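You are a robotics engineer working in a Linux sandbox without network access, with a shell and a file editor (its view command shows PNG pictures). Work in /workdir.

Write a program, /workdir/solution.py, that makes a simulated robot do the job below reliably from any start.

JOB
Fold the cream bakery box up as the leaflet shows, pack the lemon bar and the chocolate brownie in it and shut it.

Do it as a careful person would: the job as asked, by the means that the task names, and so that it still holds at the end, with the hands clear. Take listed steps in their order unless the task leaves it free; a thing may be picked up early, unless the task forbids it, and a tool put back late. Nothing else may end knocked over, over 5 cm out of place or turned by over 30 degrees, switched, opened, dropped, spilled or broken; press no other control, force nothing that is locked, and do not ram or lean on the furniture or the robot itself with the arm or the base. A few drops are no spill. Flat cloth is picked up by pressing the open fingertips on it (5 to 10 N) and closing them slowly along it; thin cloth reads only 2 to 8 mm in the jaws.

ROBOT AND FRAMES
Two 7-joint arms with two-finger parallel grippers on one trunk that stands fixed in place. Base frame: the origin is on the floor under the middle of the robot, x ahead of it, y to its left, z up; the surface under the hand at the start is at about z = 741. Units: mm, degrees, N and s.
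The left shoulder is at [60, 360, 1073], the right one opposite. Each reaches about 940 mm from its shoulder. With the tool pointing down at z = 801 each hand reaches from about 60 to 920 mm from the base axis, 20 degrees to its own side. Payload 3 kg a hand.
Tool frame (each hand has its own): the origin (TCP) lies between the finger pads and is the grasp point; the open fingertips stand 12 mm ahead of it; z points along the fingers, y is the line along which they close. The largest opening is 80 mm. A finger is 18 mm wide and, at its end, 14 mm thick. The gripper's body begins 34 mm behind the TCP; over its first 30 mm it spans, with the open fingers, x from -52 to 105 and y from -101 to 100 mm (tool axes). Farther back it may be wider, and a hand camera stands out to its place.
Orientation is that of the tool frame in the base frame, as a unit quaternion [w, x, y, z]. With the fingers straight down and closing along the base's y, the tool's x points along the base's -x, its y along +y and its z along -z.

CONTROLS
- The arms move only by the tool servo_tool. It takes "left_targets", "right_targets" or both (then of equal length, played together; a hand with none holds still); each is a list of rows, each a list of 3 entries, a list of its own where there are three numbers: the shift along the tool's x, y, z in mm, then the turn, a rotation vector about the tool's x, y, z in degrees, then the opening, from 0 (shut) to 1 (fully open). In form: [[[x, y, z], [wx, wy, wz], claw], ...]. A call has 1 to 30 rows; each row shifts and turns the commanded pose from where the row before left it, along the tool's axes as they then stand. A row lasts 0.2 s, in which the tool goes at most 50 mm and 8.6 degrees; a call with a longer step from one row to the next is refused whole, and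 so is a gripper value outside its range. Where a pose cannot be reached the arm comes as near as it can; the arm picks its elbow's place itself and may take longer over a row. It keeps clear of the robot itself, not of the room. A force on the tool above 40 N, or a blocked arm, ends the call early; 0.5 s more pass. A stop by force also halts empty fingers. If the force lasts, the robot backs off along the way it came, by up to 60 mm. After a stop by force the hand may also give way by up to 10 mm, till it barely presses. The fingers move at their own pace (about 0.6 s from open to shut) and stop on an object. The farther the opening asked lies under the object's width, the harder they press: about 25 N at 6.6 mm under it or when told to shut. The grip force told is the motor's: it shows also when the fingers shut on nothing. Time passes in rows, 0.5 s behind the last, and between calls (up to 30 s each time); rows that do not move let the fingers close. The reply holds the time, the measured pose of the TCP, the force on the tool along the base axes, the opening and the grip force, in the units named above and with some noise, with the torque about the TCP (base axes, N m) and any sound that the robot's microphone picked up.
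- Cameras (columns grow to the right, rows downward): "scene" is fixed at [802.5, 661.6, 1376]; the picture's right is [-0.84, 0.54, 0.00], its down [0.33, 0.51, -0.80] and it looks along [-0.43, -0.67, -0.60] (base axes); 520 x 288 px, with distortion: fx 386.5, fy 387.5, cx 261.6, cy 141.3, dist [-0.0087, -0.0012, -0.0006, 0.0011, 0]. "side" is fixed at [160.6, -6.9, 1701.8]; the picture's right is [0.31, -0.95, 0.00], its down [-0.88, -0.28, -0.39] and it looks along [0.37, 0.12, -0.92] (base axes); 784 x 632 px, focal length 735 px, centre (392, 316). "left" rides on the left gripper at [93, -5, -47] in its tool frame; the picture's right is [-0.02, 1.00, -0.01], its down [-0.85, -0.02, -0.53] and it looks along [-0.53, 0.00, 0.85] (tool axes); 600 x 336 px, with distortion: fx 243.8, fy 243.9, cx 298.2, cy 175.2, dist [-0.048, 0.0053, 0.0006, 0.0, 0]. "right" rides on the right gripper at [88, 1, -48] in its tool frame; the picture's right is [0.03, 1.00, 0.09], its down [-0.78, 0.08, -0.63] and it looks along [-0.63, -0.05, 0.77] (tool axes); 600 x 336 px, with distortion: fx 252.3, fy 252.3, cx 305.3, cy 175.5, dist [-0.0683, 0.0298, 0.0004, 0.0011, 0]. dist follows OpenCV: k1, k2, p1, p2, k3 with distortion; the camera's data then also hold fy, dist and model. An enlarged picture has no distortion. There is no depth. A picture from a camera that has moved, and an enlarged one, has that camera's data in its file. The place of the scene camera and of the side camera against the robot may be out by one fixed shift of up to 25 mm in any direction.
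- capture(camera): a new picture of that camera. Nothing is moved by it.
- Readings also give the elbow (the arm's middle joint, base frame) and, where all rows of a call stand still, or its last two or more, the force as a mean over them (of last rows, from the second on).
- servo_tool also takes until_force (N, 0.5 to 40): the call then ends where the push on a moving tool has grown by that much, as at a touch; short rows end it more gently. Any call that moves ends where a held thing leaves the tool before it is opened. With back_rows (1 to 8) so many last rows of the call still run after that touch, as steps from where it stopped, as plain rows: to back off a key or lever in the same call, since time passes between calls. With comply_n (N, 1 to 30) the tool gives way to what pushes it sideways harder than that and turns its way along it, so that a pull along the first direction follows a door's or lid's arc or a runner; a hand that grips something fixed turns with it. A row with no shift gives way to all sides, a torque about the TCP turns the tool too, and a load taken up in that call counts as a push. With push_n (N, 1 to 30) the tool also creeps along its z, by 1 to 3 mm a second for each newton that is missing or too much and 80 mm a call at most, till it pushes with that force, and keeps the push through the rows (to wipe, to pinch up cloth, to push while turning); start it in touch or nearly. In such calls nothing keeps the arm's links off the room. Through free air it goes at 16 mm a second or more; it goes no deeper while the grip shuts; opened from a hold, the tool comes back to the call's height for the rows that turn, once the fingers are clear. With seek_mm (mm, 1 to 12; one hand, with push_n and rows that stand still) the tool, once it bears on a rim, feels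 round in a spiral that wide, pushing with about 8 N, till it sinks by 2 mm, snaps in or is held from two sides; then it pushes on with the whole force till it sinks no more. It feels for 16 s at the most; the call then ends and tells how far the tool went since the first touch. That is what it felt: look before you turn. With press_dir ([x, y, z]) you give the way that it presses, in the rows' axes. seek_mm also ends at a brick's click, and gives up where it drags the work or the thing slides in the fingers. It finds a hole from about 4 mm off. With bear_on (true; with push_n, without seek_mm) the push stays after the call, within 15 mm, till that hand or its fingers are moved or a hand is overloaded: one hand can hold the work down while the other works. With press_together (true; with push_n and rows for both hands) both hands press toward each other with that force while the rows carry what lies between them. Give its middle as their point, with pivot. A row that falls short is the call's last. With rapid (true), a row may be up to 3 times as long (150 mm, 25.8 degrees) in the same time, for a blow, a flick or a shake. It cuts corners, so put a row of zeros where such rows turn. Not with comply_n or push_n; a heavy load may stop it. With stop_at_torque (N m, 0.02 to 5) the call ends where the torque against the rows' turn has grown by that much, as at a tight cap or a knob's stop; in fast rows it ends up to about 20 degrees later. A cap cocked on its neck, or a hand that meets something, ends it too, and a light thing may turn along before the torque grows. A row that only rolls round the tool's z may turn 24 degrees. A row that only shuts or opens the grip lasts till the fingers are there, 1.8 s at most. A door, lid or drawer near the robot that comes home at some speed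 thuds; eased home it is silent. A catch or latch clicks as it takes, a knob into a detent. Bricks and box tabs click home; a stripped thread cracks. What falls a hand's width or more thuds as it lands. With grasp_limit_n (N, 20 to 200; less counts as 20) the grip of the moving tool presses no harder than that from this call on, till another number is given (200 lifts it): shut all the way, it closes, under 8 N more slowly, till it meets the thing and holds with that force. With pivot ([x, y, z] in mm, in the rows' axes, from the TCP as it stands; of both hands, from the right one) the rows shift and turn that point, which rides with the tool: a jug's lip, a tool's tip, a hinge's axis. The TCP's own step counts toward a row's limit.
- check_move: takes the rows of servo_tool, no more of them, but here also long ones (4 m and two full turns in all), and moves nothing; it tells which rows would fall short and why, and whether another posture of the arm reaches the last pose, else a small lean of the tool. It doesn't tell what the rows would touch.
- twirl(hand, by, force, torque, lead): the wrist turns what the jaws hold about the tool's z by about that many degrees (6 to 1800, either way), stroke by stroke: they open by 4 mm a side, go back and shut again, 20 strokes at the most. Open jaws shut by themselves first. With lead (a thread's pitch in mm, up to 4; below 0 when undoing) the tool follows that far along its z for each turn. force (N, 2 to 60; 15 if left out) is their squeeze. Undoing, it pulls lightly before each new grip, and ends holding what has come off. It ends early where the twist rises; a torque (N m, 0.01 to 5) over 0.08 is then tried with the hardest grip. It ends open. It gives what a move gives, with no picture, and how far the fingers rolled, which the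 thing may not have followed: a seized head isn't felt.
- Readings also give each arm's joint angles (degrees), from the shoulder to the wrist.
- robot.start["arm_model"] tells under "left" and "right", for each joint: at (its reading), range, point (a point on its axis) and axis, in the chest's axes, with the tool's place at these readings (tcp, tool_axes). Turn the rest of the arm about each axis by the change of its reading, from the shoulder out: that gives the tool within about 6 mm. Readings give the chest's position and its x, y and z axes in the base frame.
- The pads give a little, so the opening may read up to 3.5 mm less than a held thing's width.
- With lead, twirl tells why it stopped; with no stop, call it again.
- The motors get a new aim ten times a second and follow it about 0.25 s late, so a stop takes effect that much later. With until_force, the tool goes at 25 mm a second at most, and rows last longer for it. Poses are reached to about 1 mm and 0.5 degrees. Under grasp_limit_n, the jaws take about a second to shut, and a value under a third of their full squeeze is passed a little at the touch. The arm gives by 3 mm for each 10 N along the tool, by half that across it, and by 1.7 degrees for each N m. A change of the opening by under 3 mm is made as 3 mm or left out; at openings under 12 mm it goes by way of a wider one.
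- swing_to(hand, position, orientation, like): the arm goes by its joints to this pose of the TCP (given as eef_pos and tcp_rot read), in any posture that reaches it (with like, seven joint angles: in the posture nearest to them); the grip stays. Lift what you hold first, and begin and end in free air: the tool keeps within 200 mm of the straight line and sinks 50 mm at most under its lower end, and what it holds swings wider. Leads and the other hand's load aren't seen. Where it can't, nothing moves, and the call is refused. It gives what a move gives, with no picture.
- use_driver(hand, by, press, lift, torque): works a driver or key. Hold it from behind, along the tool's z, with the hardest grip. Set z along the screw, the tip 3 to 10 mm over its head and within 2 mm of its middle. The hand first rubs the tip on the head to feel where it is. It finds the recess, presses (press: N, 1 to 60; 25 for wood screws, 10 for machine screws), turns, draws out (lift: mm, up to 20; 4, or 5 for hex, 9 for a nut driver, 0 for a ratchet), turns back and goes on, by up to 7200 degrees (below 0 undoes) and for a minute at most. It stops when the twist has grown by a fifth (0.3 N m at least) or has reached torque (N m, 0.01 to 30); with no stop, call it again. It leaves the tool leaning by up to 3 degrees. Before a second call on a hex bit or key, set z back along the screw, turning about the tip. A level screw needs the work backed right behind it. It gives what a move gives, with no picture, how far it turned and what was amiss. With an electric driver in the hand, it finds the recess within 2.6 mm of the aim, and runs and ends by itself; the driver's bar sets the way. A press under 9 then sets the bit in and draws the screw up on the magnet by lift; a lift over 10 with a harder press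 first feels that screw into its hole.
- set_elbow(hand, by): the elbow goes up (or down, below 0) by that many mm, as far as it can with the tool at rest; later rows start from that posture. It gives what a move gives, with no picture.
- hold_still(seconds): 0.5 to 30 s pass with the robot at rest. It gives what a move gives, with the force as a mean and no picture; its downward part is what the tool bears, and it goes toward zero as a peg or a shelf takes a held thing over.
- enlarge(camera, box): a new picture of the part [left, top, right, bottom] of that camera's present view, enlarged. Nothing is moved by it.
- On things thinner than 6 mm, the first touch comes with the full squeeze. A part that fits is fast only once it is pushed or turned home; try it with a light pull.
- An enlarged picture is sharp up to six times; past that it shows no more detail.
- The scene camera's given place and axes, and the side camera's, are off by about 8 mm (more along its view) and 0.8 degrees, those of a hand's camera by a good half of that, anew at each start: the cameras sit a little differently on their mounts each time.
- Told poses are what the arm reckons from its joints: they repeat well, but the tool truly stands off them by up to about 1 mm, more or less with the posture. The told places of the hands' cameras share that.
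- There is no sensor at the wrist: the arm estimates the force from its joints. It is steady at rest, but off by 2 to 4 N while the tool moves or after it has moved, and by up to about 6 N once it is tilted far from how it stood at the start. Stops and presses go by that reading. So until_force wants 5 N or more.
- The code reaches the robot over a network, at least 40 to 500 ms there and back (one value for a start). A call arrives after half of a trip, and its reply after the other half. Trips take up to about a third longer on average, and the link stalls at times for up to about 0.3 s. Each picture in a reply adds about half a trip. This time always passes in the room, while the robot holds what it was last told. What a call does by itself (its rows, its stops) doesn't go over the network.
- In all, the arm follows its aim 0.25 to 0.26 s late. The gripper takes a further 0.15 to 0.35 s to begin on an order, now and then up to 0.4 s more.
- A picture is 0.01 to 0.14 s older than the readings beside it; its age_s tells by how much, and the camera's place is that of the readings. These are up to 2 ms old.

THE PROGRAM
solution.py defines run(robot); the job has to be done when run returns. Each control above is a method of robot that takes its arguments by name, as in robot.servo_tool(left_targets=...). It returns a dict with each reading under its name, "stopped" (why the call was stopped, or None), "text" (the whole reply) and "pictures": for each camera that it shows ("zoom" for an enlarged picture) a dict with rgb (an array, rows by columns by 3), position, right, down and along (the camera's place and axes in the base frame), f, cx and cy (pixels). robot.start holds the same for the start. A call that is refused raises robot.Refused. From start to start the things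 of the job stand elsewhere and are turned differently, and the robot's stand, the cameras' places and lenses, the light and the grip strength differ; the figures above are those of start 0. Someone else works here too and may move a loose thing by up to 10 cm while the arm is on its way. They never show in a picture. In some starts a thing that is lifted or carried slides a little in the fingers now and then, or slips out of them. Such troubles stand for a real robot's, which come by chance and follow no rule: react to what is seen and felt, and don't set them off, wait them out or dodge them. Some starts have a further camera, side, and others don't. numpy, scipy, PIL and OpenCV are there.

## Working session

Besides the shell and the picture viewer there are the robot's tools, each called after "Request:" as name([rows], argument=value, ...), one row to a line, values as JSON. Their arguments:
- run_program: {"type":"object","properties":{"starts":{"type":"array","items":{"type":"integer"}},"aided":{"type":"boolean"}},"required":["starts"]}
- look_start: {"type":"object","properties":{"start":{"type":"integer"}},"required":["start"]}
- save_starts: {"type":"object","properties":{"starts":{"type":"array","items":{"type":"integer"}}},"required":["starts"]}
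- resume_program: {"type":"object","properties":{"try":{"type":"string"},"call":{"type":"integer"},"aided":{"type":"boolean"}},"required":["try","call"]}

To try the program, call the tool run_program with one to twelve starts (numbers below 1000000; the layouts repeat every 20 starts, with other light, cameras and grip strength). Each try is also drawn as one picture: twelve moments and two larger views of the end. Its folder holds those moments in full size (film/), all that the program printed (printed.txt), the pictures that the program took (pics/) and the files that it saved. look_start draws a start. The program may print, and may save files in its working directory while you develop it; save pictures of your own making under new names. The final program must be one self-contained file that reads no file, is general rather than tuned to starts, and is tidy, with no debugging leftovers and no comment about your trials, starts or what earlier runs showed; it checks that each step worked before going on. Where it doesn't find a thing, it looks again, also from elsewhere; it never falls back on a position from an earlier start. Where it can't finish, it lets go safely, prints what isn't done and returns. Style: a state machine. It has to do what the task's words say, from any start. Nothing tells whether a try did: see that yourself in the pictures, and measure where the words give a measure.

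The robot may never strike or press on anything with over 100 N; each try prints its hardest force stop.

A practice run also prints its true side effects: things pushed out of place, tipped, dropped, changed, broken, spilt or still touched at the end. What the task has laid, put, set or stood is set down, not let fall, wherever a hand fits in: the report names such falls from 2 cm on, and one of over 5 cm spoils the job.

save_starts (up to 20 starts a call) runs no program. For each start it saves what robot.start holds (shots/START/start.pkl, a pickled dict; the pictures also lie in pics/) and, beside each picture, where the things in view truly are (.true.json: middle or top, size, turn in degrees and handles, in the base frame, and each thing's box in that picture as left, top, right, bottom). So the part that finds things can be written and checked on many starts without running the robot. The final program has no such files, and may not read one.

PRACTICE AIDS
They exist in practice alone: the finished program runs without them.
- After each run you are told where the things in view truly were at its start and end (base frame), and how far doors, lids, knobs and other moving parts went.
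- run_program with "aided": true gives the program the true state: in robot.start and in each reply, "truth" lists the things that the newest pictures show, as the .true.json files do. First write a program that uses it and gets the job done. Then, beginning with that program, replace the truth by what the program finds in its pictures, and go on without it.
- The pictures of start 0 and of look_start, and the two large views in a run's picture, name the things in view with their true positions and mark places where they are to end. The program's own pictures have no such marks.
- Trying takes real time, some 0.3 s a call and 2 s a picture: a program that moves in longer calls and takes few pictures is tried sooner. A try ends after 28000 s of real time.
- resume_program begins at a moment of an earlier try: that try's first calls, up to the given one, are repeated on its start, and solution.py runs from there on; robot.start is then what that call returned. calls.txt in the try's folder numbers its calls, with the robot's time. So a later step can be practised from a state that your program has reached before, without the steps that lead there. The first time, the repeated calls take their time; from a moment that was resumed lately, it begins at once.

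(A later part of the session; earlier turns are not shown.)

View /workdir/v/side0.png

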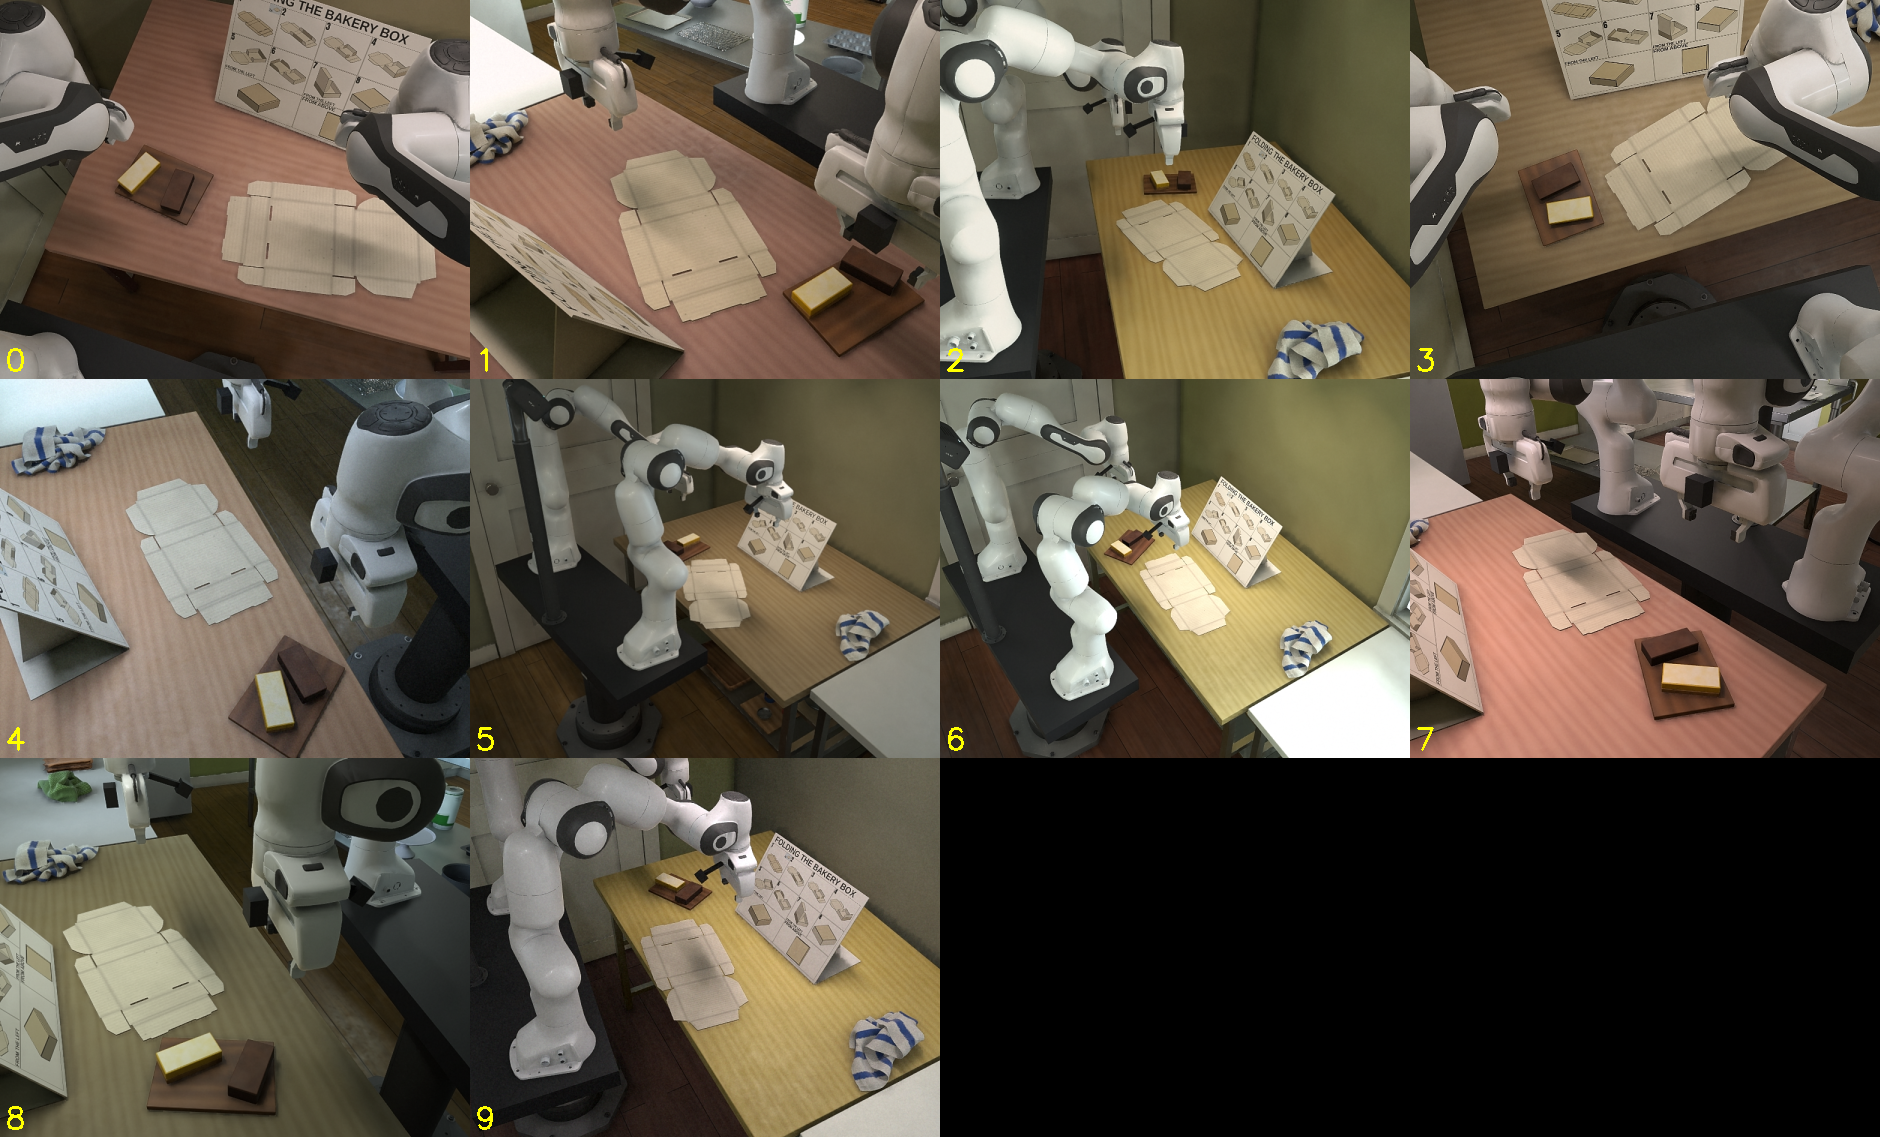

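View /workdir/v/side1.png

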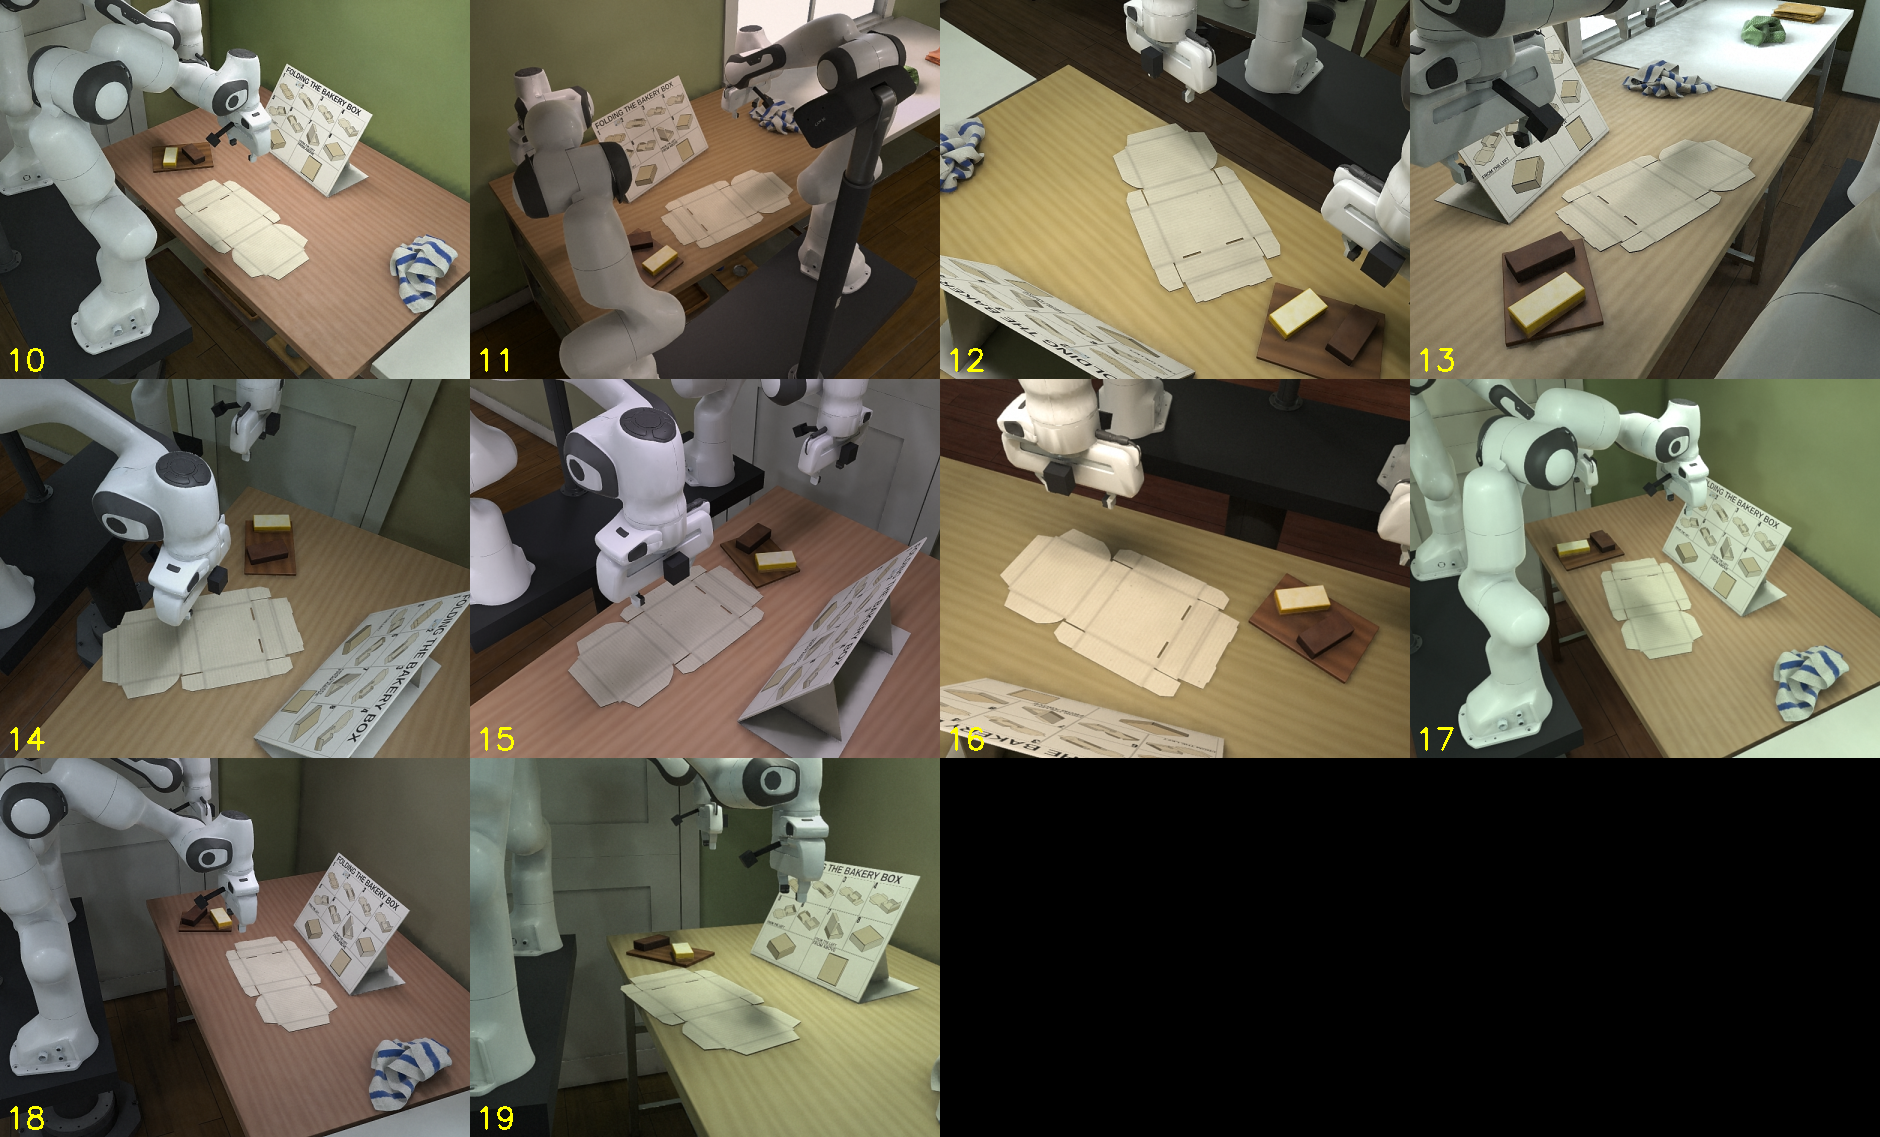

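View /workdir/v/scene.png

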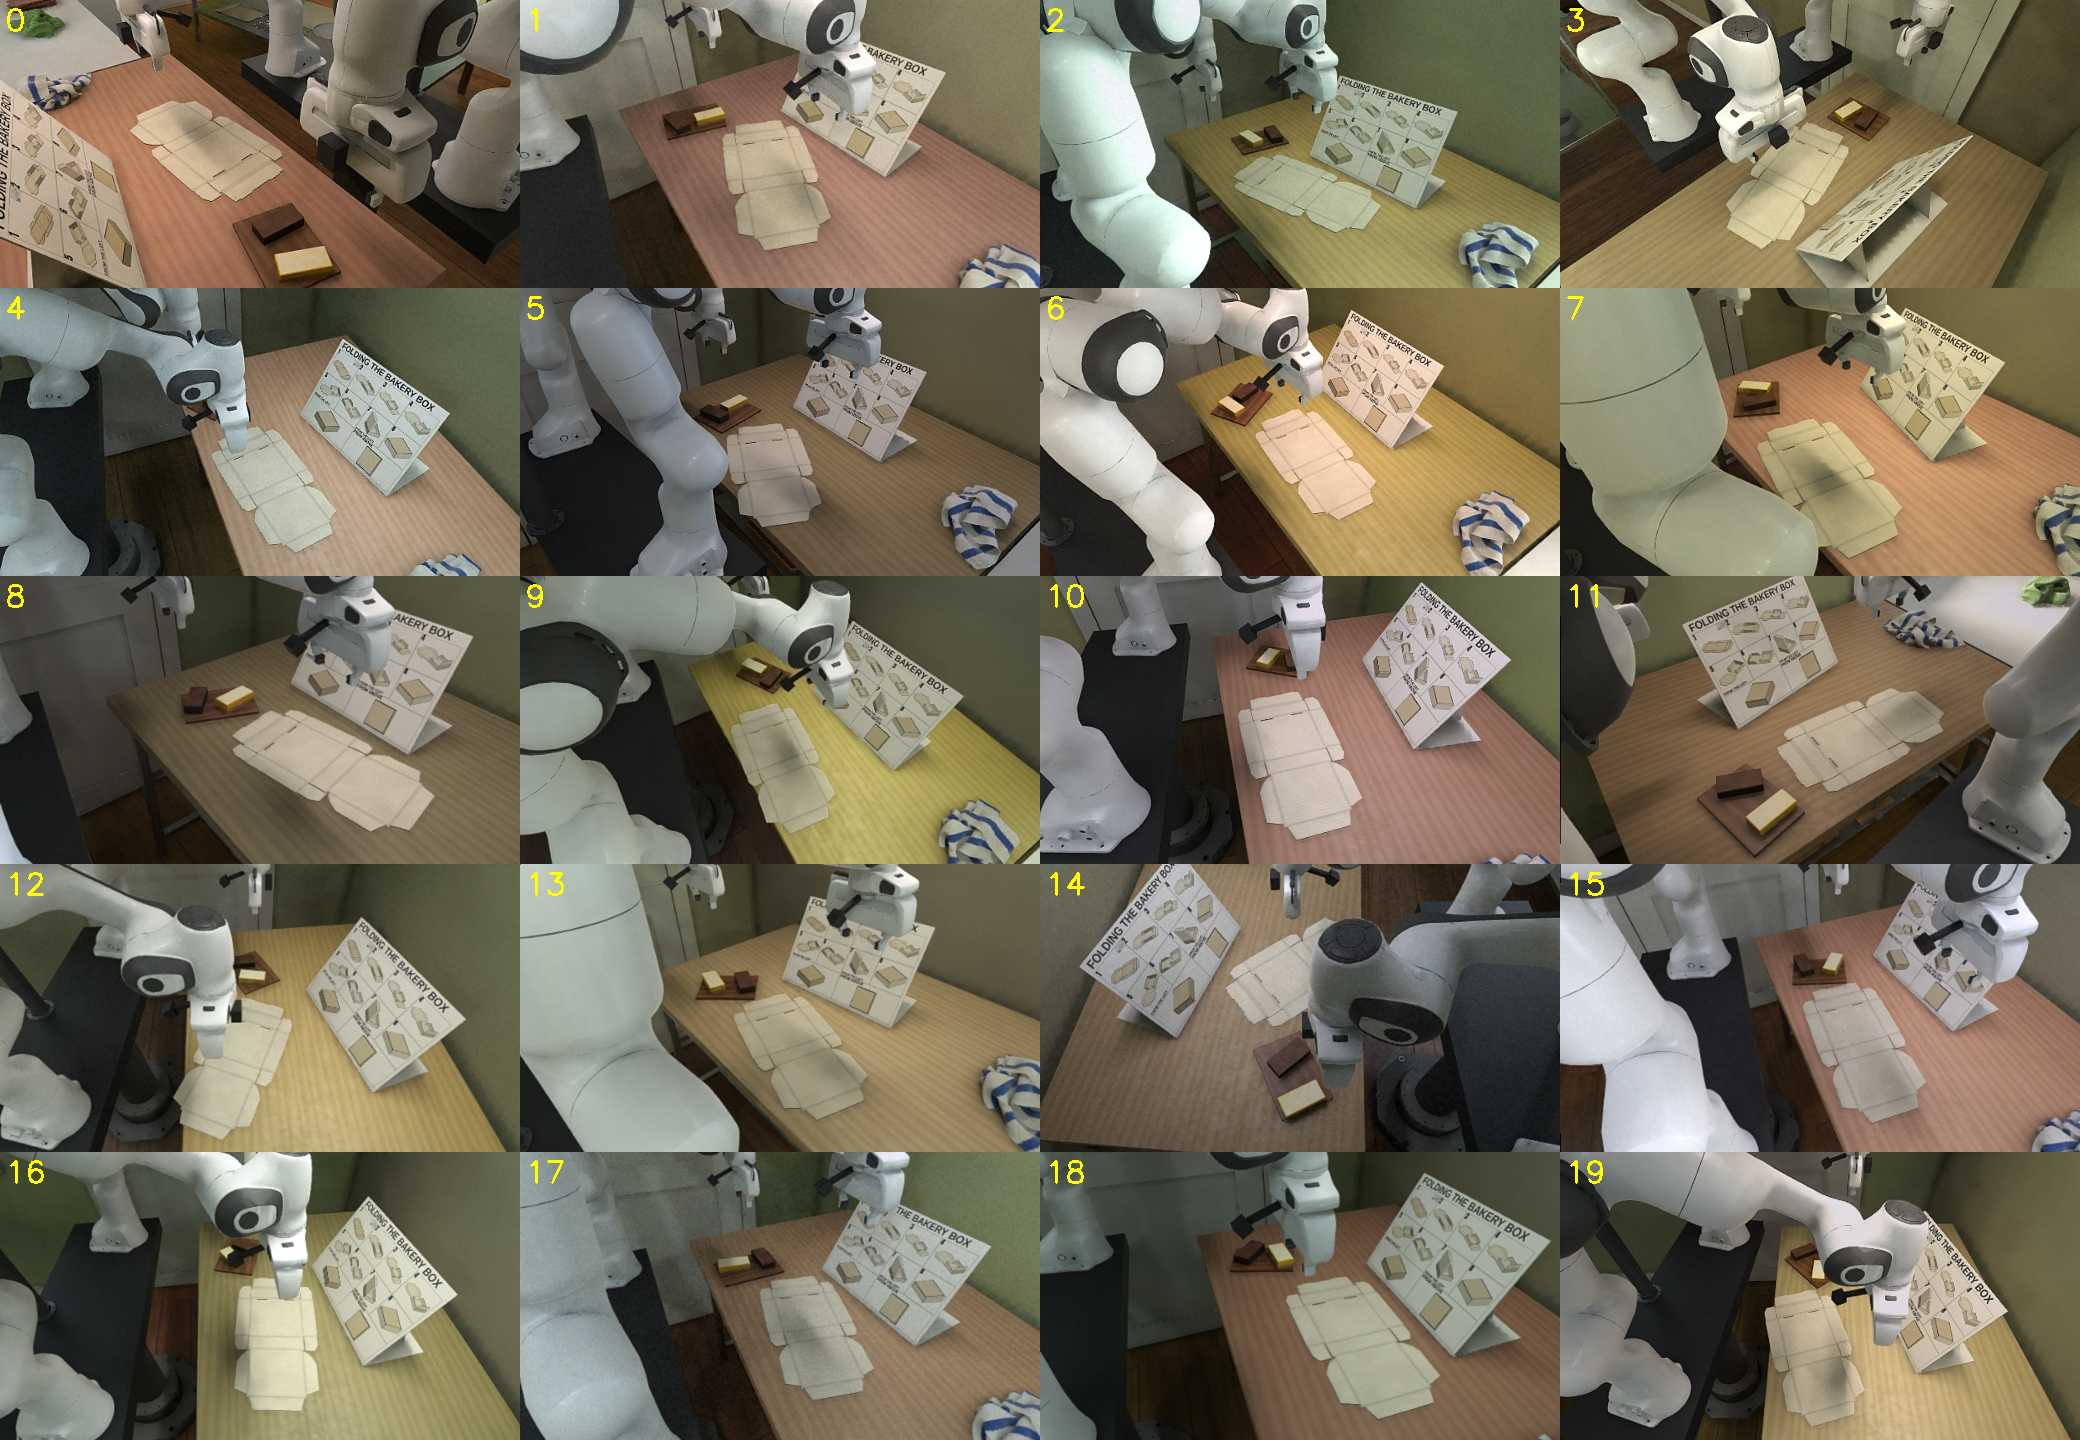

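```bash
cd /workdir; cat > truth.py <<'E'
import json,glob,numpy as np
def load(i):
    T={}
    for f in glob.glob(f'shots/{i}/pics/*.true.json'):
        for t in json.load(open(f))['things']: T[t['name']]=t
    return T
if __name__=='__main__':
  names=set()
  for i in range(20):
    T=load(i); names|=set(T)
    b=T['cream bakery box']
    print(i,b['centre'],b['size'],b['yaw'],b['foot_top_z'],'|',T['serving board']['centre'],T['serving board']['yaw'],'|',*[ (T[n]['centre'][:2],T[n]['size'],T[n]['yaw']) for n in('lemon bar','chocolate brownie')])
  print(names)
  for i in range(20):
    T=load(i);b=T['cream bakery box'];a=np.radians(b['yaw']+180);R=np.array([[np.cos(a),np.sin(a)],[-np.sin(a),np.cos(a)]])
    f=lambda n,k:np.round(R@(np.array(T['cream bakery box '+n][k][:2])-b['centre'][:2])).astype(int)
    print(i,b['size'],f('left side','pivot'),f('left side','centre'),f('front wall','pivot'),f('front wall','centre'),f('back wall','pivot'),f('lid','pivot'),f('lid flap','pivot'),f('lid flap','centre'),f('left lid wing','pivot'),f('left lid wing','centre'),f('left front ear','pivot'),f('left front ear','centre'),f('left back ear','pivot'),f('left back ear','centre'))
E
python3 truth.py
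cat > solution.py <<'E'
import numpy as np, pickle
from scipy.spatial.transform import Rotation as Rot
def q2R(q): return Rot.from_quat([q[1],q[2],q[3],q[0]]).as_matrix()
def R2q(R):
    q=Rot.from_matrix(R).as_quat(); return [float(q[3]),float(q[0]),float(q[1]),float(q[2])]
D=np.diag([-1.,1,-1])
def run(robot):
    Ry=lambda a:Rot.from_euler('y',a,degrees=True).as_matrix()
    r=robot.swing_to(hand='right',position=[560,-300,1050],orientation=R2q(D))
    print(r['text'])
    for cam,boxes in (('side',[[380,120,660,340]]),):
        pass
    robot.swing_to(hand='right',position=[600,20,1000],orientation=R2q(Ry(-25)@D))
    r=robot.capture(camera='right')
    print(r['text'])
    for b in ([150,0,450,336],[170,150,310,280],[290,150,430,280],[170,70,310,200],[290,70,430,200]):
        r=robot.enlarge(camera='right',box=b)
    print(r['text'], {k:v for k,v in r['pictures']['zoom'].items() if k!='rgb'})
    robot.swing_to(hand='right',position=[560,-120,950],orientation=R2q(Ry(30)@D))
    r=robot.capture(camera='right')
    r=robot.enlarge(camera='right',box=[0,0,600,336])
    r=robot.enlarge(camera='right',box=[300,0,600,300])
    r=robot.enlarge(camera='right',box=[50,0,350,300])
E
```

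```text
0 [488.0, -64.0, 743.0] [163.0, 153.0, 3.0] -169.0 [741.0, 744.0] | [514.0, 272.0, 746.0] -8.0 | ([514.0, 332.0], [96.0, 46.0, 25.0], 159.0) ([499.0, 231.0], [96.0, 46.0, 25.0], 179.0)
1 [601.0, -16.0, 749.0] [163.0, 153.0, 3.0] 162.0 [747.0, 750.0] | [471.0, 261.0, 752.0] -97.0 | ([518.0, 229.0], [94.0, 45.0, 27.0], -4.0) ([414.0, 250.0], [94.0, 45.0, 27.0], -78.0)
2 [545.0, 0.0, 743.0] [163.0, 153.0, 3.0] -157.0 [741.0, 744.0] | [595.0, 283.0, 746.0] -96.0 | ([559.0, 285.0], [96.0, 46.0, 26.0], 97.0) ([647.0, 271.0], [96.0, 46.0, 26.0], 80.0)
3 [494.0, -135.0, 738.0] [163.0, 153.0, 3.0] -163.0 [737.0, 740.0] | [493.0, 158.0, 742.0] -83.0 | ([453.0, 141.0], [100.0, 48.0, 25.0], 85.0) ([527.0, 157.0], [100.0, 48.0, 25.0], 102.0)
4 [657.0, -197.0, 734.0] [163.0, 153.0, 3.0] -168.0 [732.0, 735.0] | [591.0, 163.0, 737.0] -49.0 | ([627.0, 179.0], [98.0, 47.0, 28.0], -96.0) ([561.0, 142.0], [98.0, 47.0, 28.0], 98.0)
5 [442.0, -194.0, 747.0] [163.0, 153.0, 3.0] 146.0 [746.0, 749.0] | [501.0, 83.0, 751.0] -85.0 | ([543.0, 98.0], [100.0, 48.0, 29.0], 2.0) ([447.0, 92.0], [100.0, 48.0, 29.0], 99.0)
6 [566.0, -186.0, 744.0] [163.0, 153.0, 3.0] 170.0 [742.0, 745.0] | [530.0, 121.0, 747.0] 114.0 | ([479.0, 112.0], [95.0, 46.0, 25.0], 97.0) ([563.0, 147.0], [95.0, 46.0, 25.0], -168.0)
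7 [419.0, -73.0, 740.0] [163.0, 153.0, 3.0] 167.0 [739.0, 742.0] | [457.0, 283.0, 744.0] 148.0 | ([472.0, 321.0], [103.0, 50.0, 25.0], -50.0) ([438.0, 236.0], [103.0, 50.0, 25.0], -20.0)
8 [671.0, -143.0, 744.0] [163.0, 153.0, 3.0] -163.0 [742.0, 745.0] | [587.0, 141.0, 748.0] -107.0 | ([623.0, 113.0], [99.0, 48.0, 28.0], -167.0) ([530.0, 163.0], [99.0, 48.0, 28.0], -124.0)
9 [473.0, -159.0, 751.0] [163.0, 153.0, 3.0] 177.0 [749.0, 752.0] | [570.0, 170.0, 754.0] -148.0 | ([546.0, 210.0], [104.0, 50.0, 26.0], -58.0) ([587.0, 124.0], [104.0, 50.0, 26.0], -146.0)
10 [472.0, -193.0, 736.0] [163.0, 153.0, 3.0] -174.0 [735.0, 738.0] | [506.0, 153.0, 740.0] -116.0 | ([460.0, 151.0], [93.0, 44.0, 25.0], 55.0) ([536.0, 123.0], [93.0, 44.0, 25.0], -91.0)
11 [431.0, -256.0, 742.0] [163.0, 153.0, 3.0] 170.0 [740.0, 743.0] | [434.0, 47.0, 745.0] -86.0 | ([377.0, 27.0], [104.0, 50.0, 25.0], -87.0) ([489.0, 34.0], [104.0, 50.0, 25.0], -120.0)
12 [541.0, -128.0, 745.0] [163.0, 153.0, 3.0] 159.0 [743.0, 746.0] | [555.0, 188.0, 748.0] -151.0 | ([564.0, 139.0], [93.0, 45.0, 25.0], 173.0) ([526.0, 222.0], [93.0, 45.0, 25.0], 7.0)
13 [492.0, -90.0, 745.0] [163.0, 153.0, 3.0] 164.0 [744.0, 747.0] | [486.0, 206.0, 749.0] 48.0 | ([450.0, 245.0], [108.0, 52.0, 27.0], 77.0) ([532.0, 174.0], [108.0, 52.0, 27.0], 68.0)
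14 [610.0, -189.0, 741.0] [163.0, 153.0, 3.0] 127.0 [739.0, 742.0] | [591.0, 113.0, 744.0] 24.0 | ([567.0, 184.0], [106.0, 51.0, 26.0], 26.0) ([598.0, 77.0], [106.0, 51.0, 26.0], 40.0)
15 [450.0, -79.0, 733.0] [163.0, 153.0, 3.0] 180.0 [731.0, 734.0] | [424.0, 183.0, 736.0] -105.0 | ([476.0, 185.0], [97.0, 47.0, 28.0], -126.0) ([375.0, 212.0], [97.0, 47.0, 28.0], -85.0)
16 [583.0, -111.0, 734.0] [163.0, 153.0, 3.0] 171.0 [732.0, 735.0] | [493.0, 198.0, 737.0] -18.0 | ([461.0, 165.0], [94.0, 45.0, 27.0], 117.0) ([519.0, 220.0], [94.0, 45.0, 27.0], 142.0)
17 [545.0, -101.0, 744.0] [163.0, 153.0, 3.0] 166.0 [742.0, 745.0] | [474.0, 186.0, 747.0] 89.0 | ([425.0, 202.0], [108.0, 52.0, 26.0], 169.0) ([534.0, 196.0], [108.0, 52.0, 26.0], -90.0)
18 [696.0, -218.0, 751.0] [163.0, 153.0, 3.0] 178.0 [750.0, 753.0] | [575.0, 121.0, 755.0] 70.0 | ([623.0, 95.0], [105.0, 51.0, 28.0], 91.0) ([539.0, 145.0], [105.0, 51.0, 28.0], -134.0)
19 [440.0, -112.0, 744.0] [163.0, 153.0, 3.0] -159.0 [742.0, 745.0] | [435.0, 199.0, 747.0] 45.0 | ([461.0, 149.0], [99.0, 48.0, 25.0], -90.0) ([389.0, 257.0], [99.0, 48.0, 25.0], 35.0)
{'lemon bar', 'cream bakery box lid flap', 'cream bakery box lid', 'cream bakery box', 'cream bakery box front wall', 'cream bakery box left back ear', 'serving board', 'cream bakery box right side', 'cream bakery box left front ear', 'cream bakery box inside', 'cream bakery box inner wall', 'cream bakery box left side', 'cream bakery box right back ear', 'chocolate brownie', 'cream bakery box right front ear', 'cream bakery box wall top', 'cream bakery box back wall', 'cream bakery box right lid wing', 'bakery box leaflet', 'cream bakery box left lid wing'}
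0 [163.0, 153.0, 3.0] [82  0] [104   0] [ 1 76] [ 1 99] [  0 -76] [   0 -119] [   0 -263] [   0 -280] [  77 -191] [  94 -194] [104  74] [103 100] [104 -73] [103 -98]Traceback (most recent call last):
  File "/workdir/truth.py", line 17, in <module>
    print(i,b['size'],f('left side','pivot'),f('left side','centre'),f('front wall','pivot'),f('front wall','centre'),f('back wall','pivot'),f('lid','pivot'),f('lid flap','pivot'),f('lid flap','centre'),f('left lid wing','pivot'),f('left lid wing','centre'),f('left front ear','pivot'),f('left front ear','centre'),f('left back ear','pivot'),f('left back ear','centre'))
                                                                     ~^^^^^^^^^^^^^^^^^^^^^^
  File "/workdir/truth.py", line 16, in <lambda>
    f=lambda n,k:np.round(R@(np.array(T['cream bakery box '+n][k][:2])-b['centre'][:2])).astype(int)
                                      ~^^^^^^^^^^^^^^^^^^^^^^^
KeyError: 'cream bakery box front wall'
```

Request:
run_program(starts=[0], aided=true)

```text
start 0: the program ran to its end; ended at 6 s after 13 calls; force stops 0; side effects: none; picture: runs/002_start0/film.png
truly, at the start (base frame, mm): cream bakery box middle [488.0, -64.0, 743.0], turned -169.0 degrees; lemon bar middle [514.0, 332.0, 763.0], turned 159.0 degrees; cream bakery box inside top [489.0, -66.0, 744.0], turned -169.0 degrees; chocolate brownie middle [499.0, 231.0, 763.0], turned 179.0 degrees; cream bakery box left back ear middle [608.0, -140.0, 743.0], turned to 0.0 degrees (shut 90.0, open 0.0); cream bakery box back wall middle [507.0, -160.0, 743.0], turned to -0.0 degrees (shut 90.0, open 0.0); cream bakery box left lid wing middle [617.0, -237.0, 743.0], turned to 0.0 degrees (shut 90.0, open 0.0); serving board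 middle [514.0, 272.0, 746.0], turned -8.0 degrees; cream bakery box lid middle [524.0, -252.0, 743.0], turned to 0.0 degrees (shut 90.0, open 0.0); cream bakery box left side middle [590.0, -44.0, 743.0], turned to 0.0 degrees (shut 90.0, open 0.0); cream bakery box right back ear middle [406.0, -179.0, 743.0], turned to 0.0 degrees (shut 90.0, open 0.0); cream bakery box lid flap middle [541.0, -339.0, 743.0], turned to 0.0 degrees (shut 90.0, open 0.0); cream bakery box right lid wing middle [433.0, -272.0, 743.0], turned to 0.0 degrees (shut 90.0, open 0.0); cream bakery box right side middle [387.0, -83.0, 743.0], turned to 0.0 degrees (shut 90.0, open 0.0); cream bakery box left front ear middle [570.0, 54.0, 743.0], turned to -0.0 degrees (shut 90.0, open 0.0); cream bakery box front wall middle [470.0, 33.0, 743.0], turned to -0.0 degrees (shut 90.0, open 0.0)
truly, at the end (base frame, mm): cream bakery box middle [488.0, -64.0, 743.0], turned -169.0 degrees; lemon bar middle [514.0, 332.0, 763.0], turned 159.0 degrees; cream bakery box inside top [489.0, -66.0, 744.0], turned -169.0 degrees; chocolate brownie middle [499.0, 231.0, 763.0], turned 179.0 degrees; cream bakery box left back ear middle [608.0, -140.0, 743.0], turned to 0.0 degrees (shut 90.0, open 0.0); cream bakery box back wall middle [507.0, -160.0, 743.0], turned to -0.0 degrees (shut 90.0, open 0.0); cream bakery box left side middle [590.0, -44.0, 743.0], turned to 0.0 degrees (shut 90.0, open 0.0); cream bakery box left lid wing middle [617.0, -237.0, 743.0], turned to 0.0 degrees (shut 90.0, open 0.0); cream bakery box lid middle [524.0, -252.0, 743.0], turned to 0.0 degrees (shut 90.0, open 0.0); cream bakery box right back ear middle [406.0, -179.0, 743.0], turned to 0.0 degrees (shut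 90.0, open 0.0); serving board middle [514.0, 272.0, 746.0], turned -8.0 degrees; cream bakery box left front ear middle [570.0, 54.0, 743.0], turned to -0.0 degrees (shut 90.0, open 0.0); cream bakery box right side middle [387.0, -83.0, 743.0], turned to 0.0 degrees (shut 90.0, open 0.0); cream bakery box front wall middle [470.0, 33.0, 743.0], turned to -0.0 degrees (shut 90.0, open 0.0); cream bakery box right lid wing middle [433.0, -272.0, 743.0], turned to 0.0 degrees (shut 90.0, open 0.0); cream bakery box wall top middle [465.0, 57.0, 743.0], turned to -0.0 degrees (shut 90.0, open 0.0)
truly, parts that move: cream bakery box left back ear turns from 90 (shut) to 0 (open) degrees: 0 at the start, 0 to 0 on the way, 0 at the end; cream bakery box back wall turns from 90 (shut) to 0 (open) degrees: -0 at the start, -0 to -0 on the way, -0 at the end; cream bakery box left lid wing turns from 90 (shut) to 0 (open) degrees: 0 at the start, 0 to 0 on the way, 0 at the end; cream bakery box lid turns from 90 (shut) to 0 (open) degrees: 0 at the start, 0 to 0 on the way, 0 at the end; cream bakery box left side turns from 90 (shut) to 0 (open) degrees: 0 at the start, 0 to 0 on the way, 0 at the end; cream bakery box right back ear turns from 90 (shut) to 0 (open) degrees: 0 at the start, 0 to 0 on the way, 0 at the end; cream bakery box lid flap turns from 90 (shut) to 0 (open) degrees: 0 at the start, 0 to 0 on the way, 0 at the end; cream bakery box right lid wing turns from 90 (shut) to 0 (open) degrees: 0 at the start, 0 to 0 on the way, 0 at the end
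time_s: 1.3
left_eef_pos: [478.5, 375.2, 990.7]
left_tcp_rot: [0.001, 0.0, 1.0, 0.0]
left_force: [0.3, 0.7, 0.4]
left_moment: [-0.15, 0.03, 0.02]
left_grip_width: 80.1
left_gripper_force: 0.0
left_joint angles: [-3.2, -15.8, 1.1, 148.8, 0.4, 46.9, -2.4]
left_elbow: [54.0, 358.0, 1399.9]
right_eef_pos: [559.9, -300.0, 1050.1]
right_tcp_rot: [0.002, -0.001, 1.0, 0.0]
right_force: [0.2, -0.4, -0.4]
right_moment: [0.22, 0.35, 0.01]
right_grip_width: 80.1
right_gripper_force: 0.0
right_joint angles: [8.6, -6.3, -1.7, 129.2, -0.2, 56.9, 6.9]
right_elbow: [106.9, -355.0, 1396.0]
chest position: [-0.0, 0.1, 1073.1]
chest axes: [[1.0, -0.0002, 0.0], [0.0002, 1.0, 0.0], [0.0, 0.0, 1.0]]
taken
2.50 times; it has an f, cx and cy of its own {'position': array([ 499.9,   20.9, 1007.3]), 'right': array([ 0.0146,  0.9951, -0.0979]), 'down': array([0.4407, 0.0814, 0.894 ]), 'along': array([ 0.8976, -0.0562, -0.4373]), 'f': 630.4, 'cx': 160.0, 'cy': 269.8, 'age_s': 0.103}
```

```bash
cd /workdir; ls -R runs/002_start0; cat runs/002_start0/calls.txt; python3 -c "
import truth
for i in range(20):
  T=truth.load(i)
  print(i,{k:v for k,v in T.get('bakery box leaflet',{}).items() if k!='box'})
for i in range(20):
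  T=truth.load(i)
  if 'cream bakery box inner wall' in T and 'cream bakery box wall top' in T:
    print(T['cream bakery box'],T['cream bakery box inner wall'],T['cream bakery box wall top']);break
"
```

```text
runs/002_start0:
calls.txt
film
film.png
pics
printed.txt
solution.py

runs/002_start0/film:
00_0s.png
01_0s.png
02_0s.png
03_6s.png
04_6s.png
05_6s.png
06_6s.png
07_6s.png
08_6s.png
09_6s.png
10_6s.png
11_6s.png

runs/002_start0/pics:
000_left.json
000_left.png
000_right.json
000_right.png
000_scene.json
000_scene.png
000_side.json
000_side.png
003_right.json
003_right.png
004_zoom.json
004_zoom.png
005_zoom.json
005_zoom.png
006_zoom.json
006_zoom.png
007_zoom.json
007_zoom.png
008_zoom.json
008_zoom.png
011_right.json
011_right.png
012_zoom.json
012_zoom.png
013_zoom.json
013_zoom.png
014_zoom.json
014_zoom.png
1 1.3 s swing_to
2 3.2 s swing_to
3 3.2 s capture
4 3.3 s enlarge
5 3.4 s enlarge
6 3.5 s enlarge
7 3.6 s enlarge
8 3.6 s enlarge
9 5.7 s swing_to
10 5.7 s capture
11 5.8 s enlarge
12 5.9 s enlarge
13 6.0 s enlarge
0 {}
1 {'name': 'bakery box leaflet', 'centre': [890.0, -21.0, 880.0], 'size': [420.0, 193.0, 265.0], 'yaw': -78.0, 'tilt': 0, 'foot_top_z': [747.0, 1013.0]}
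2 {}
3 {'name': 'bakery box leaflet', 'centre': [806.0, -132.0, 870.0], 'size': [420.0, 193.0, 265.0], 'yaw': -93.0, 'tilt': 0, 'foot_top_z': [737.0, 1002.0]}
4 {}
5 {'name': 'bakery box leaflet', 'centre': [780.0, -269.0, 878.0], 'size': [420.0, 193.0, 265.0], 'yaw': -96.0, 'tilt': 0, 'foot_top_z': [746.0, 1011.0]}
6 {}
7 {}
8 {}
9 {'name': 'bakery box leaflet', 'centre': [840.0, -198.0, 882.0], 'size': [420.0, 193.0, 265.0], 'yaw': -80.0, 'tilt': 0, 'foot_top_z': [749.0, 1015.0]}
10 {}
11 {'name': 'bakery box leaflet', 'centre': [778.0, -271.0, 873.0], 'size': [420.0, 193.0, 265.0], 'yaw': -84.0, 'tilt': 0, 'foot_top_z': [740.0, 1006.0]}
12 {}
13 {'name': 'bakery box leaflet', 'centre': [787.0, -66.0, 877.0], 'size': [420.0, 193.0, 265.0], 'yaw': -82.0, 'tilt': 0, 'foot_top_z': [744.0, 1009.0]}
14 {}
15 {}
16 {}
17 {'name': 'bakery box leaflet', 'centre': [818.0, -135.0, 875.0], 'size': [420.0, 193.0, 265.0], 'yaw': -86.0, 'tilt': 0, 'foot_top_z': [742.0, 1008.0]}
18 {}
19 {'name': 'bakery box leaflet', 'centre': [812.0, -7.0, 875.0], 'size': [420.0, 193.0, 265.0], 'yaw': -72.0, 'tilt': 0, 'foot_top_z': [742.0, 1008.0]}
{'name': 'cream bakery box', 'centre': [545.0, 0.0, 743.0], 'size': [163.0, 153.0, 3.0], 'yaw': -157.0, 'tilt': 0, 'foot_top_z': [741.0, 744.0], 'box': [68, 136, 203, 232]} {'name': 'cream bakery box inner wall', 'centre': [487.0, 136.0, 743.0], 'handles': [[482.0, 148.0, 743.0]], 'moves': 'turns', 'axis': [0.92, 0.39, 0.0], 'pivot': [496.0, 117.0, 743.0], 'now': 0.0, 'shut_open': [90.0, 0.0], 'box': [153, 113, 240, 196]} {'name': 'cream bakery box wall top', 'centre': [497.0, 114.0, 743.0], 'moves': 'turns', 'axis': [0.92, 0.39, 0.0], 'pivot': [498.0, 110.0, 743.0], 'now': -0.0, 'shut_open': [90.0, 0.0], 'box': [151, 124, 222, 197]}
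```

View /workdir/runs/002_start0/film.png

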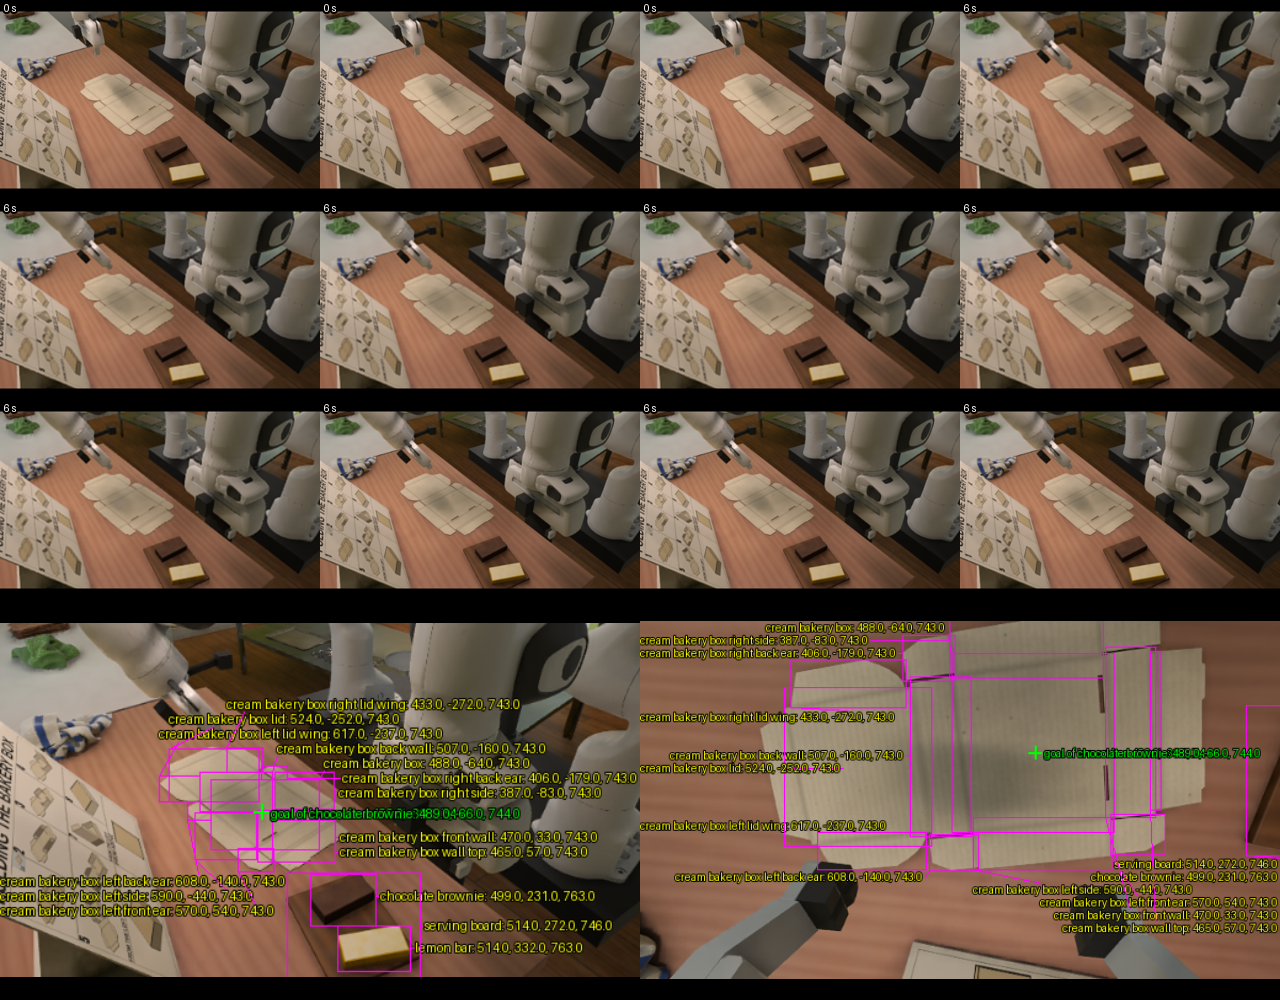

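```bash
cd /workdir; python3 -c "
import cv2,numpy as np
p='runs/002_start0/pics/'
for n in ['003_right','004_zoom','005_zoom','006_zoom','007_zoom','008_zoom','012_zoom','013_zoom','014_zoom']:
    im=cv2.imread(p+n+'.png');print(n,im.shape)
    cv2.imwrite('v/'+n+'.png',im[::-1,::-1])
cv2.imwrite('v/a.png',np.hstack([cv2.imread('v/006_zoom.png'),cv2.imread('v/005_zoom.png')]))
"
```

```text
003_right (336, 600, 3)
004_zoom (332, 600, 3)
005_zoom (332, 600, 3)
006_zoom (332, 600, 3)
007_zoom (332, 600, 3)
008_zoom (332, 600, 3)
012_zoom (332, 600, 3)
013_zoom (332, 600, 3)
014_zoom (332, 600, 3)
```

View /workdir/v/004_zoom.png

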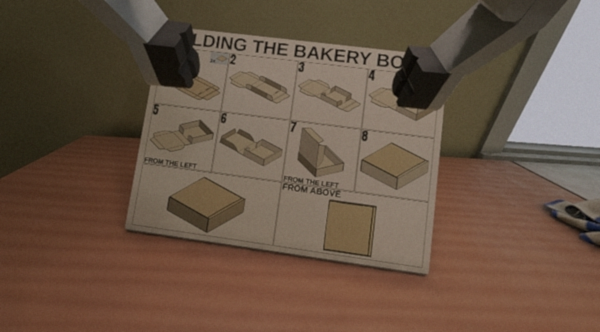

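```bash
cd /workdir; cat > solution.py <<'E'
import numpy as np, pickle, cv2
from scipy.spatial.transform import Rotation as Rot
def q2R(q): return Rot.from_quat([q[1],q[2],q[3],q[0]]).as_matrix()
def R2q(R):
    q=Rot.from_matrix(R).as_quat(); return [float(q[3]),float(q[0]),float(q[1]),float(q[2])]
D=np.diag([-1.,1,-1])
def run(robot):
    Ry=lambda a:Rot.from_euler('y',a,degrees=True).as_matrix()
    robot.swing_to(hand='right',position=[640,-60,1100],orientation=R2q(Ry(-25)@D))
    r=robot.capture(camera='right')
    c=r['pictures']['right']
    print([t for t in r['truth'] if 'leaflet' in t['name']])
    L=[t for t in r['truth'] if 'leaflet' in t['name']][0]
    x0,y0,x1,y1=L['box']
    w=x1-x0;h=y1-y0
    for j in range(3):
        for i in range(3):
            robot.enlarge(camera='right',box=[int(x0+i*w/3),int(y0+j*h/3),int(x0+(i+1)*w/3),int(y0+(j+1)*h/3)])
E
```

```text
(no output)
```

Request:
run_program(starts=[13], aided=true)

```text
start 13: the program crashed; ended at 2 s after 2 calls; force stops 0; side effects: none; picture: runs/003_start13/film.png
truly, at the start (base frame, mm): cream bakery box middle [492.0, -90.0, 745.0], turned 164.0 degrees; lemon bar middle [450.0, 245.0, 767.0], turned 77.0 degrees; cream bakery box inside top [492.0, -91.0, 747.0], turned 164.0 degrees; chocolate brownie middle [532.0, 174.0, 767.0], turned 68.0 degrees; serving board middle [486.0, 206.0, 749.0], turned 48.0 degrees; cream bakery box left back ear middle [564.0, -212.0, 745.0], turned to 0.0 degrees (shut 90.0, open 0.0); cream bakery box left lid wing middle [528.0, -302.0, 745.0], turned to 0.0 degrees (shut 90.0, open 0.0); cream bakery box left side middle [591.0, -118.0, 745.0], turned to 0.0 degrees (shut 90.0, open 0.0); cream bakery box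 back wall middle [465.0, -184.0, 745.0], turned to -0.0 degrees (shut 90.0, open 0.0); bakery box leaflet middle [787.0, -66.0, 877.0], turned -82.0 degrees; cream bakery box lid middle [439.0, -273.0, 745.0], turned to 0.0 degrees (shut 90.0, open 0.0); cream bakery box inner wall middle [533.0, 52.0, 745.0], turned to 0.0 degrees (shut 90.0, open 0.0); cream bakery box left front ear middle [619.0, -22.0, 745.0], turned to -0.0 degrees (shut 90.0, open 0.0); cream bakery box lid flap middle [415.0, -359.0, 745.0], turned to 0.0 degrees (shut 90.0, open 0.0); cream bakery box right front ear middle [421.0, 35.0, 745.0], turned to -0.0 degrees (shut 90.0, open 0.0); cream bakery box wall top middle [526.0, 29.0, 745.0], turned to -0.0 degrees (shut 90.0, open 0.0)
truly, at the end (base frame, mm): cream bakery box middle [492.0, -90.0, 745.0], turned 164.0 degrees; lemon bar middle [450.0, 245.0, 767.0], turned 77.0 degrees; cream bakery box inside top [492.0, -91.0, 747.0], turned 164.0 degrees; chocolate brownie middle [532.0, 174.0, 767.0], turned 68.0 degrees; serving board middle [486.0, 206.0, 749.0], turned 48.0 degrees; bakery box leaflet middle [787.0, -66.0, 877.0], turned -82.0 degrees; cream bakery box left front ear middle [619.0, -22.0, 745.0], turned to -0.0 degrees (shut 90.0, open 0.0); cream bakery box left side middle [591.0, -118.0, 745.0], turned to 0.0 degrees (shut 90.0, open 0.0); cream bakery box inner wall middle [533.0, 52.0, 745.0], turned to 0.0 degrees (shut 90.0, open 0.0); cream bakery box right front ear middle [421.0, 35.0, 745.0], turned to -0.0 degrees (shut 90.0, open 0.0); cream bakery box wall top middle [526.0, 29.0, 745.0], turned to -0.0 degrees (shut 90.0, open 0.0); cream bakery box front wall middle [519.0, 5.0, 745.0], turned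 to -0.0 degrees (shut 90.0, open 0.0); cream bakery box left back ear middle [564.0, -212.0, 745.0], turned to 0.0 degrees (shut 90.0, open 0.0); cream bakery box back wall middle [465.0, -184.0, 745.0], turned to -0.0 degrees (shut 90.0, open 0.0); cream bakery box right side middle [393.0, -61.0, 745.0], turned to 0.0 degrees (shut 90.0, open 0.0); cream bakery box left lid wing middle [528.0, -302.0, 745.0], turned to 0.0 degrees (shut 90.0, open 0.0)
truly, parts that move: cream bakery box left back ear turns from 90 (shut) to 0 (open) degrees: 0 at the start, 0 to 0 on the way, 0 at the end; cream bakery box left lid wing turns from 90 (shut) to 0 (open) degrees: 0 at the start, 0 to 0 on the way, 0 at the end; cream bakery box left side turns from 90 (shut) to 0 (open) degrees: 0 at the start, 0 to 0 on the way, 0 at the end; cream bakery box back wall turns from 90 (shut) to 0 (open) degrees: -0 at the start, -0 to -0 on the way, -0 at the end; cream bakery box lid turns from 90 (shut) to 0 (open) degrees: 0 at the start, 0 to 0 on the way, 0 at the end; cream bakery box inner wall turns from 90 (shut) to 0 (open) degrees: 0 at the start, 0 to 0 on the way, 0 at the end; cream bakery box left front ear turns from 90 (shut) to 0 (open) degrees: -0 at the start, -0 to -0 on the way, -0 at the end; cream bakery box lid flap turns from 90 (shut) to 0 (open) degrees: 0 at the start, 0 to 0 on the way, 0 at the end
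[{'name': 'bakery box leaflet', 'centre': [787.0, -66.0, 877.0], 'size': [420.0, 193.0, 265.0], 'yaw': -82.0, 'tilt': 0, 'foot_top_z': [744.0, 1009.0]}]
Traceback (most recent call last):
  File "solution.py", line 14, in run
    x0,y0,x1,y1=L['box']
                ~^^^^^^^
KeyError: 'box'
```

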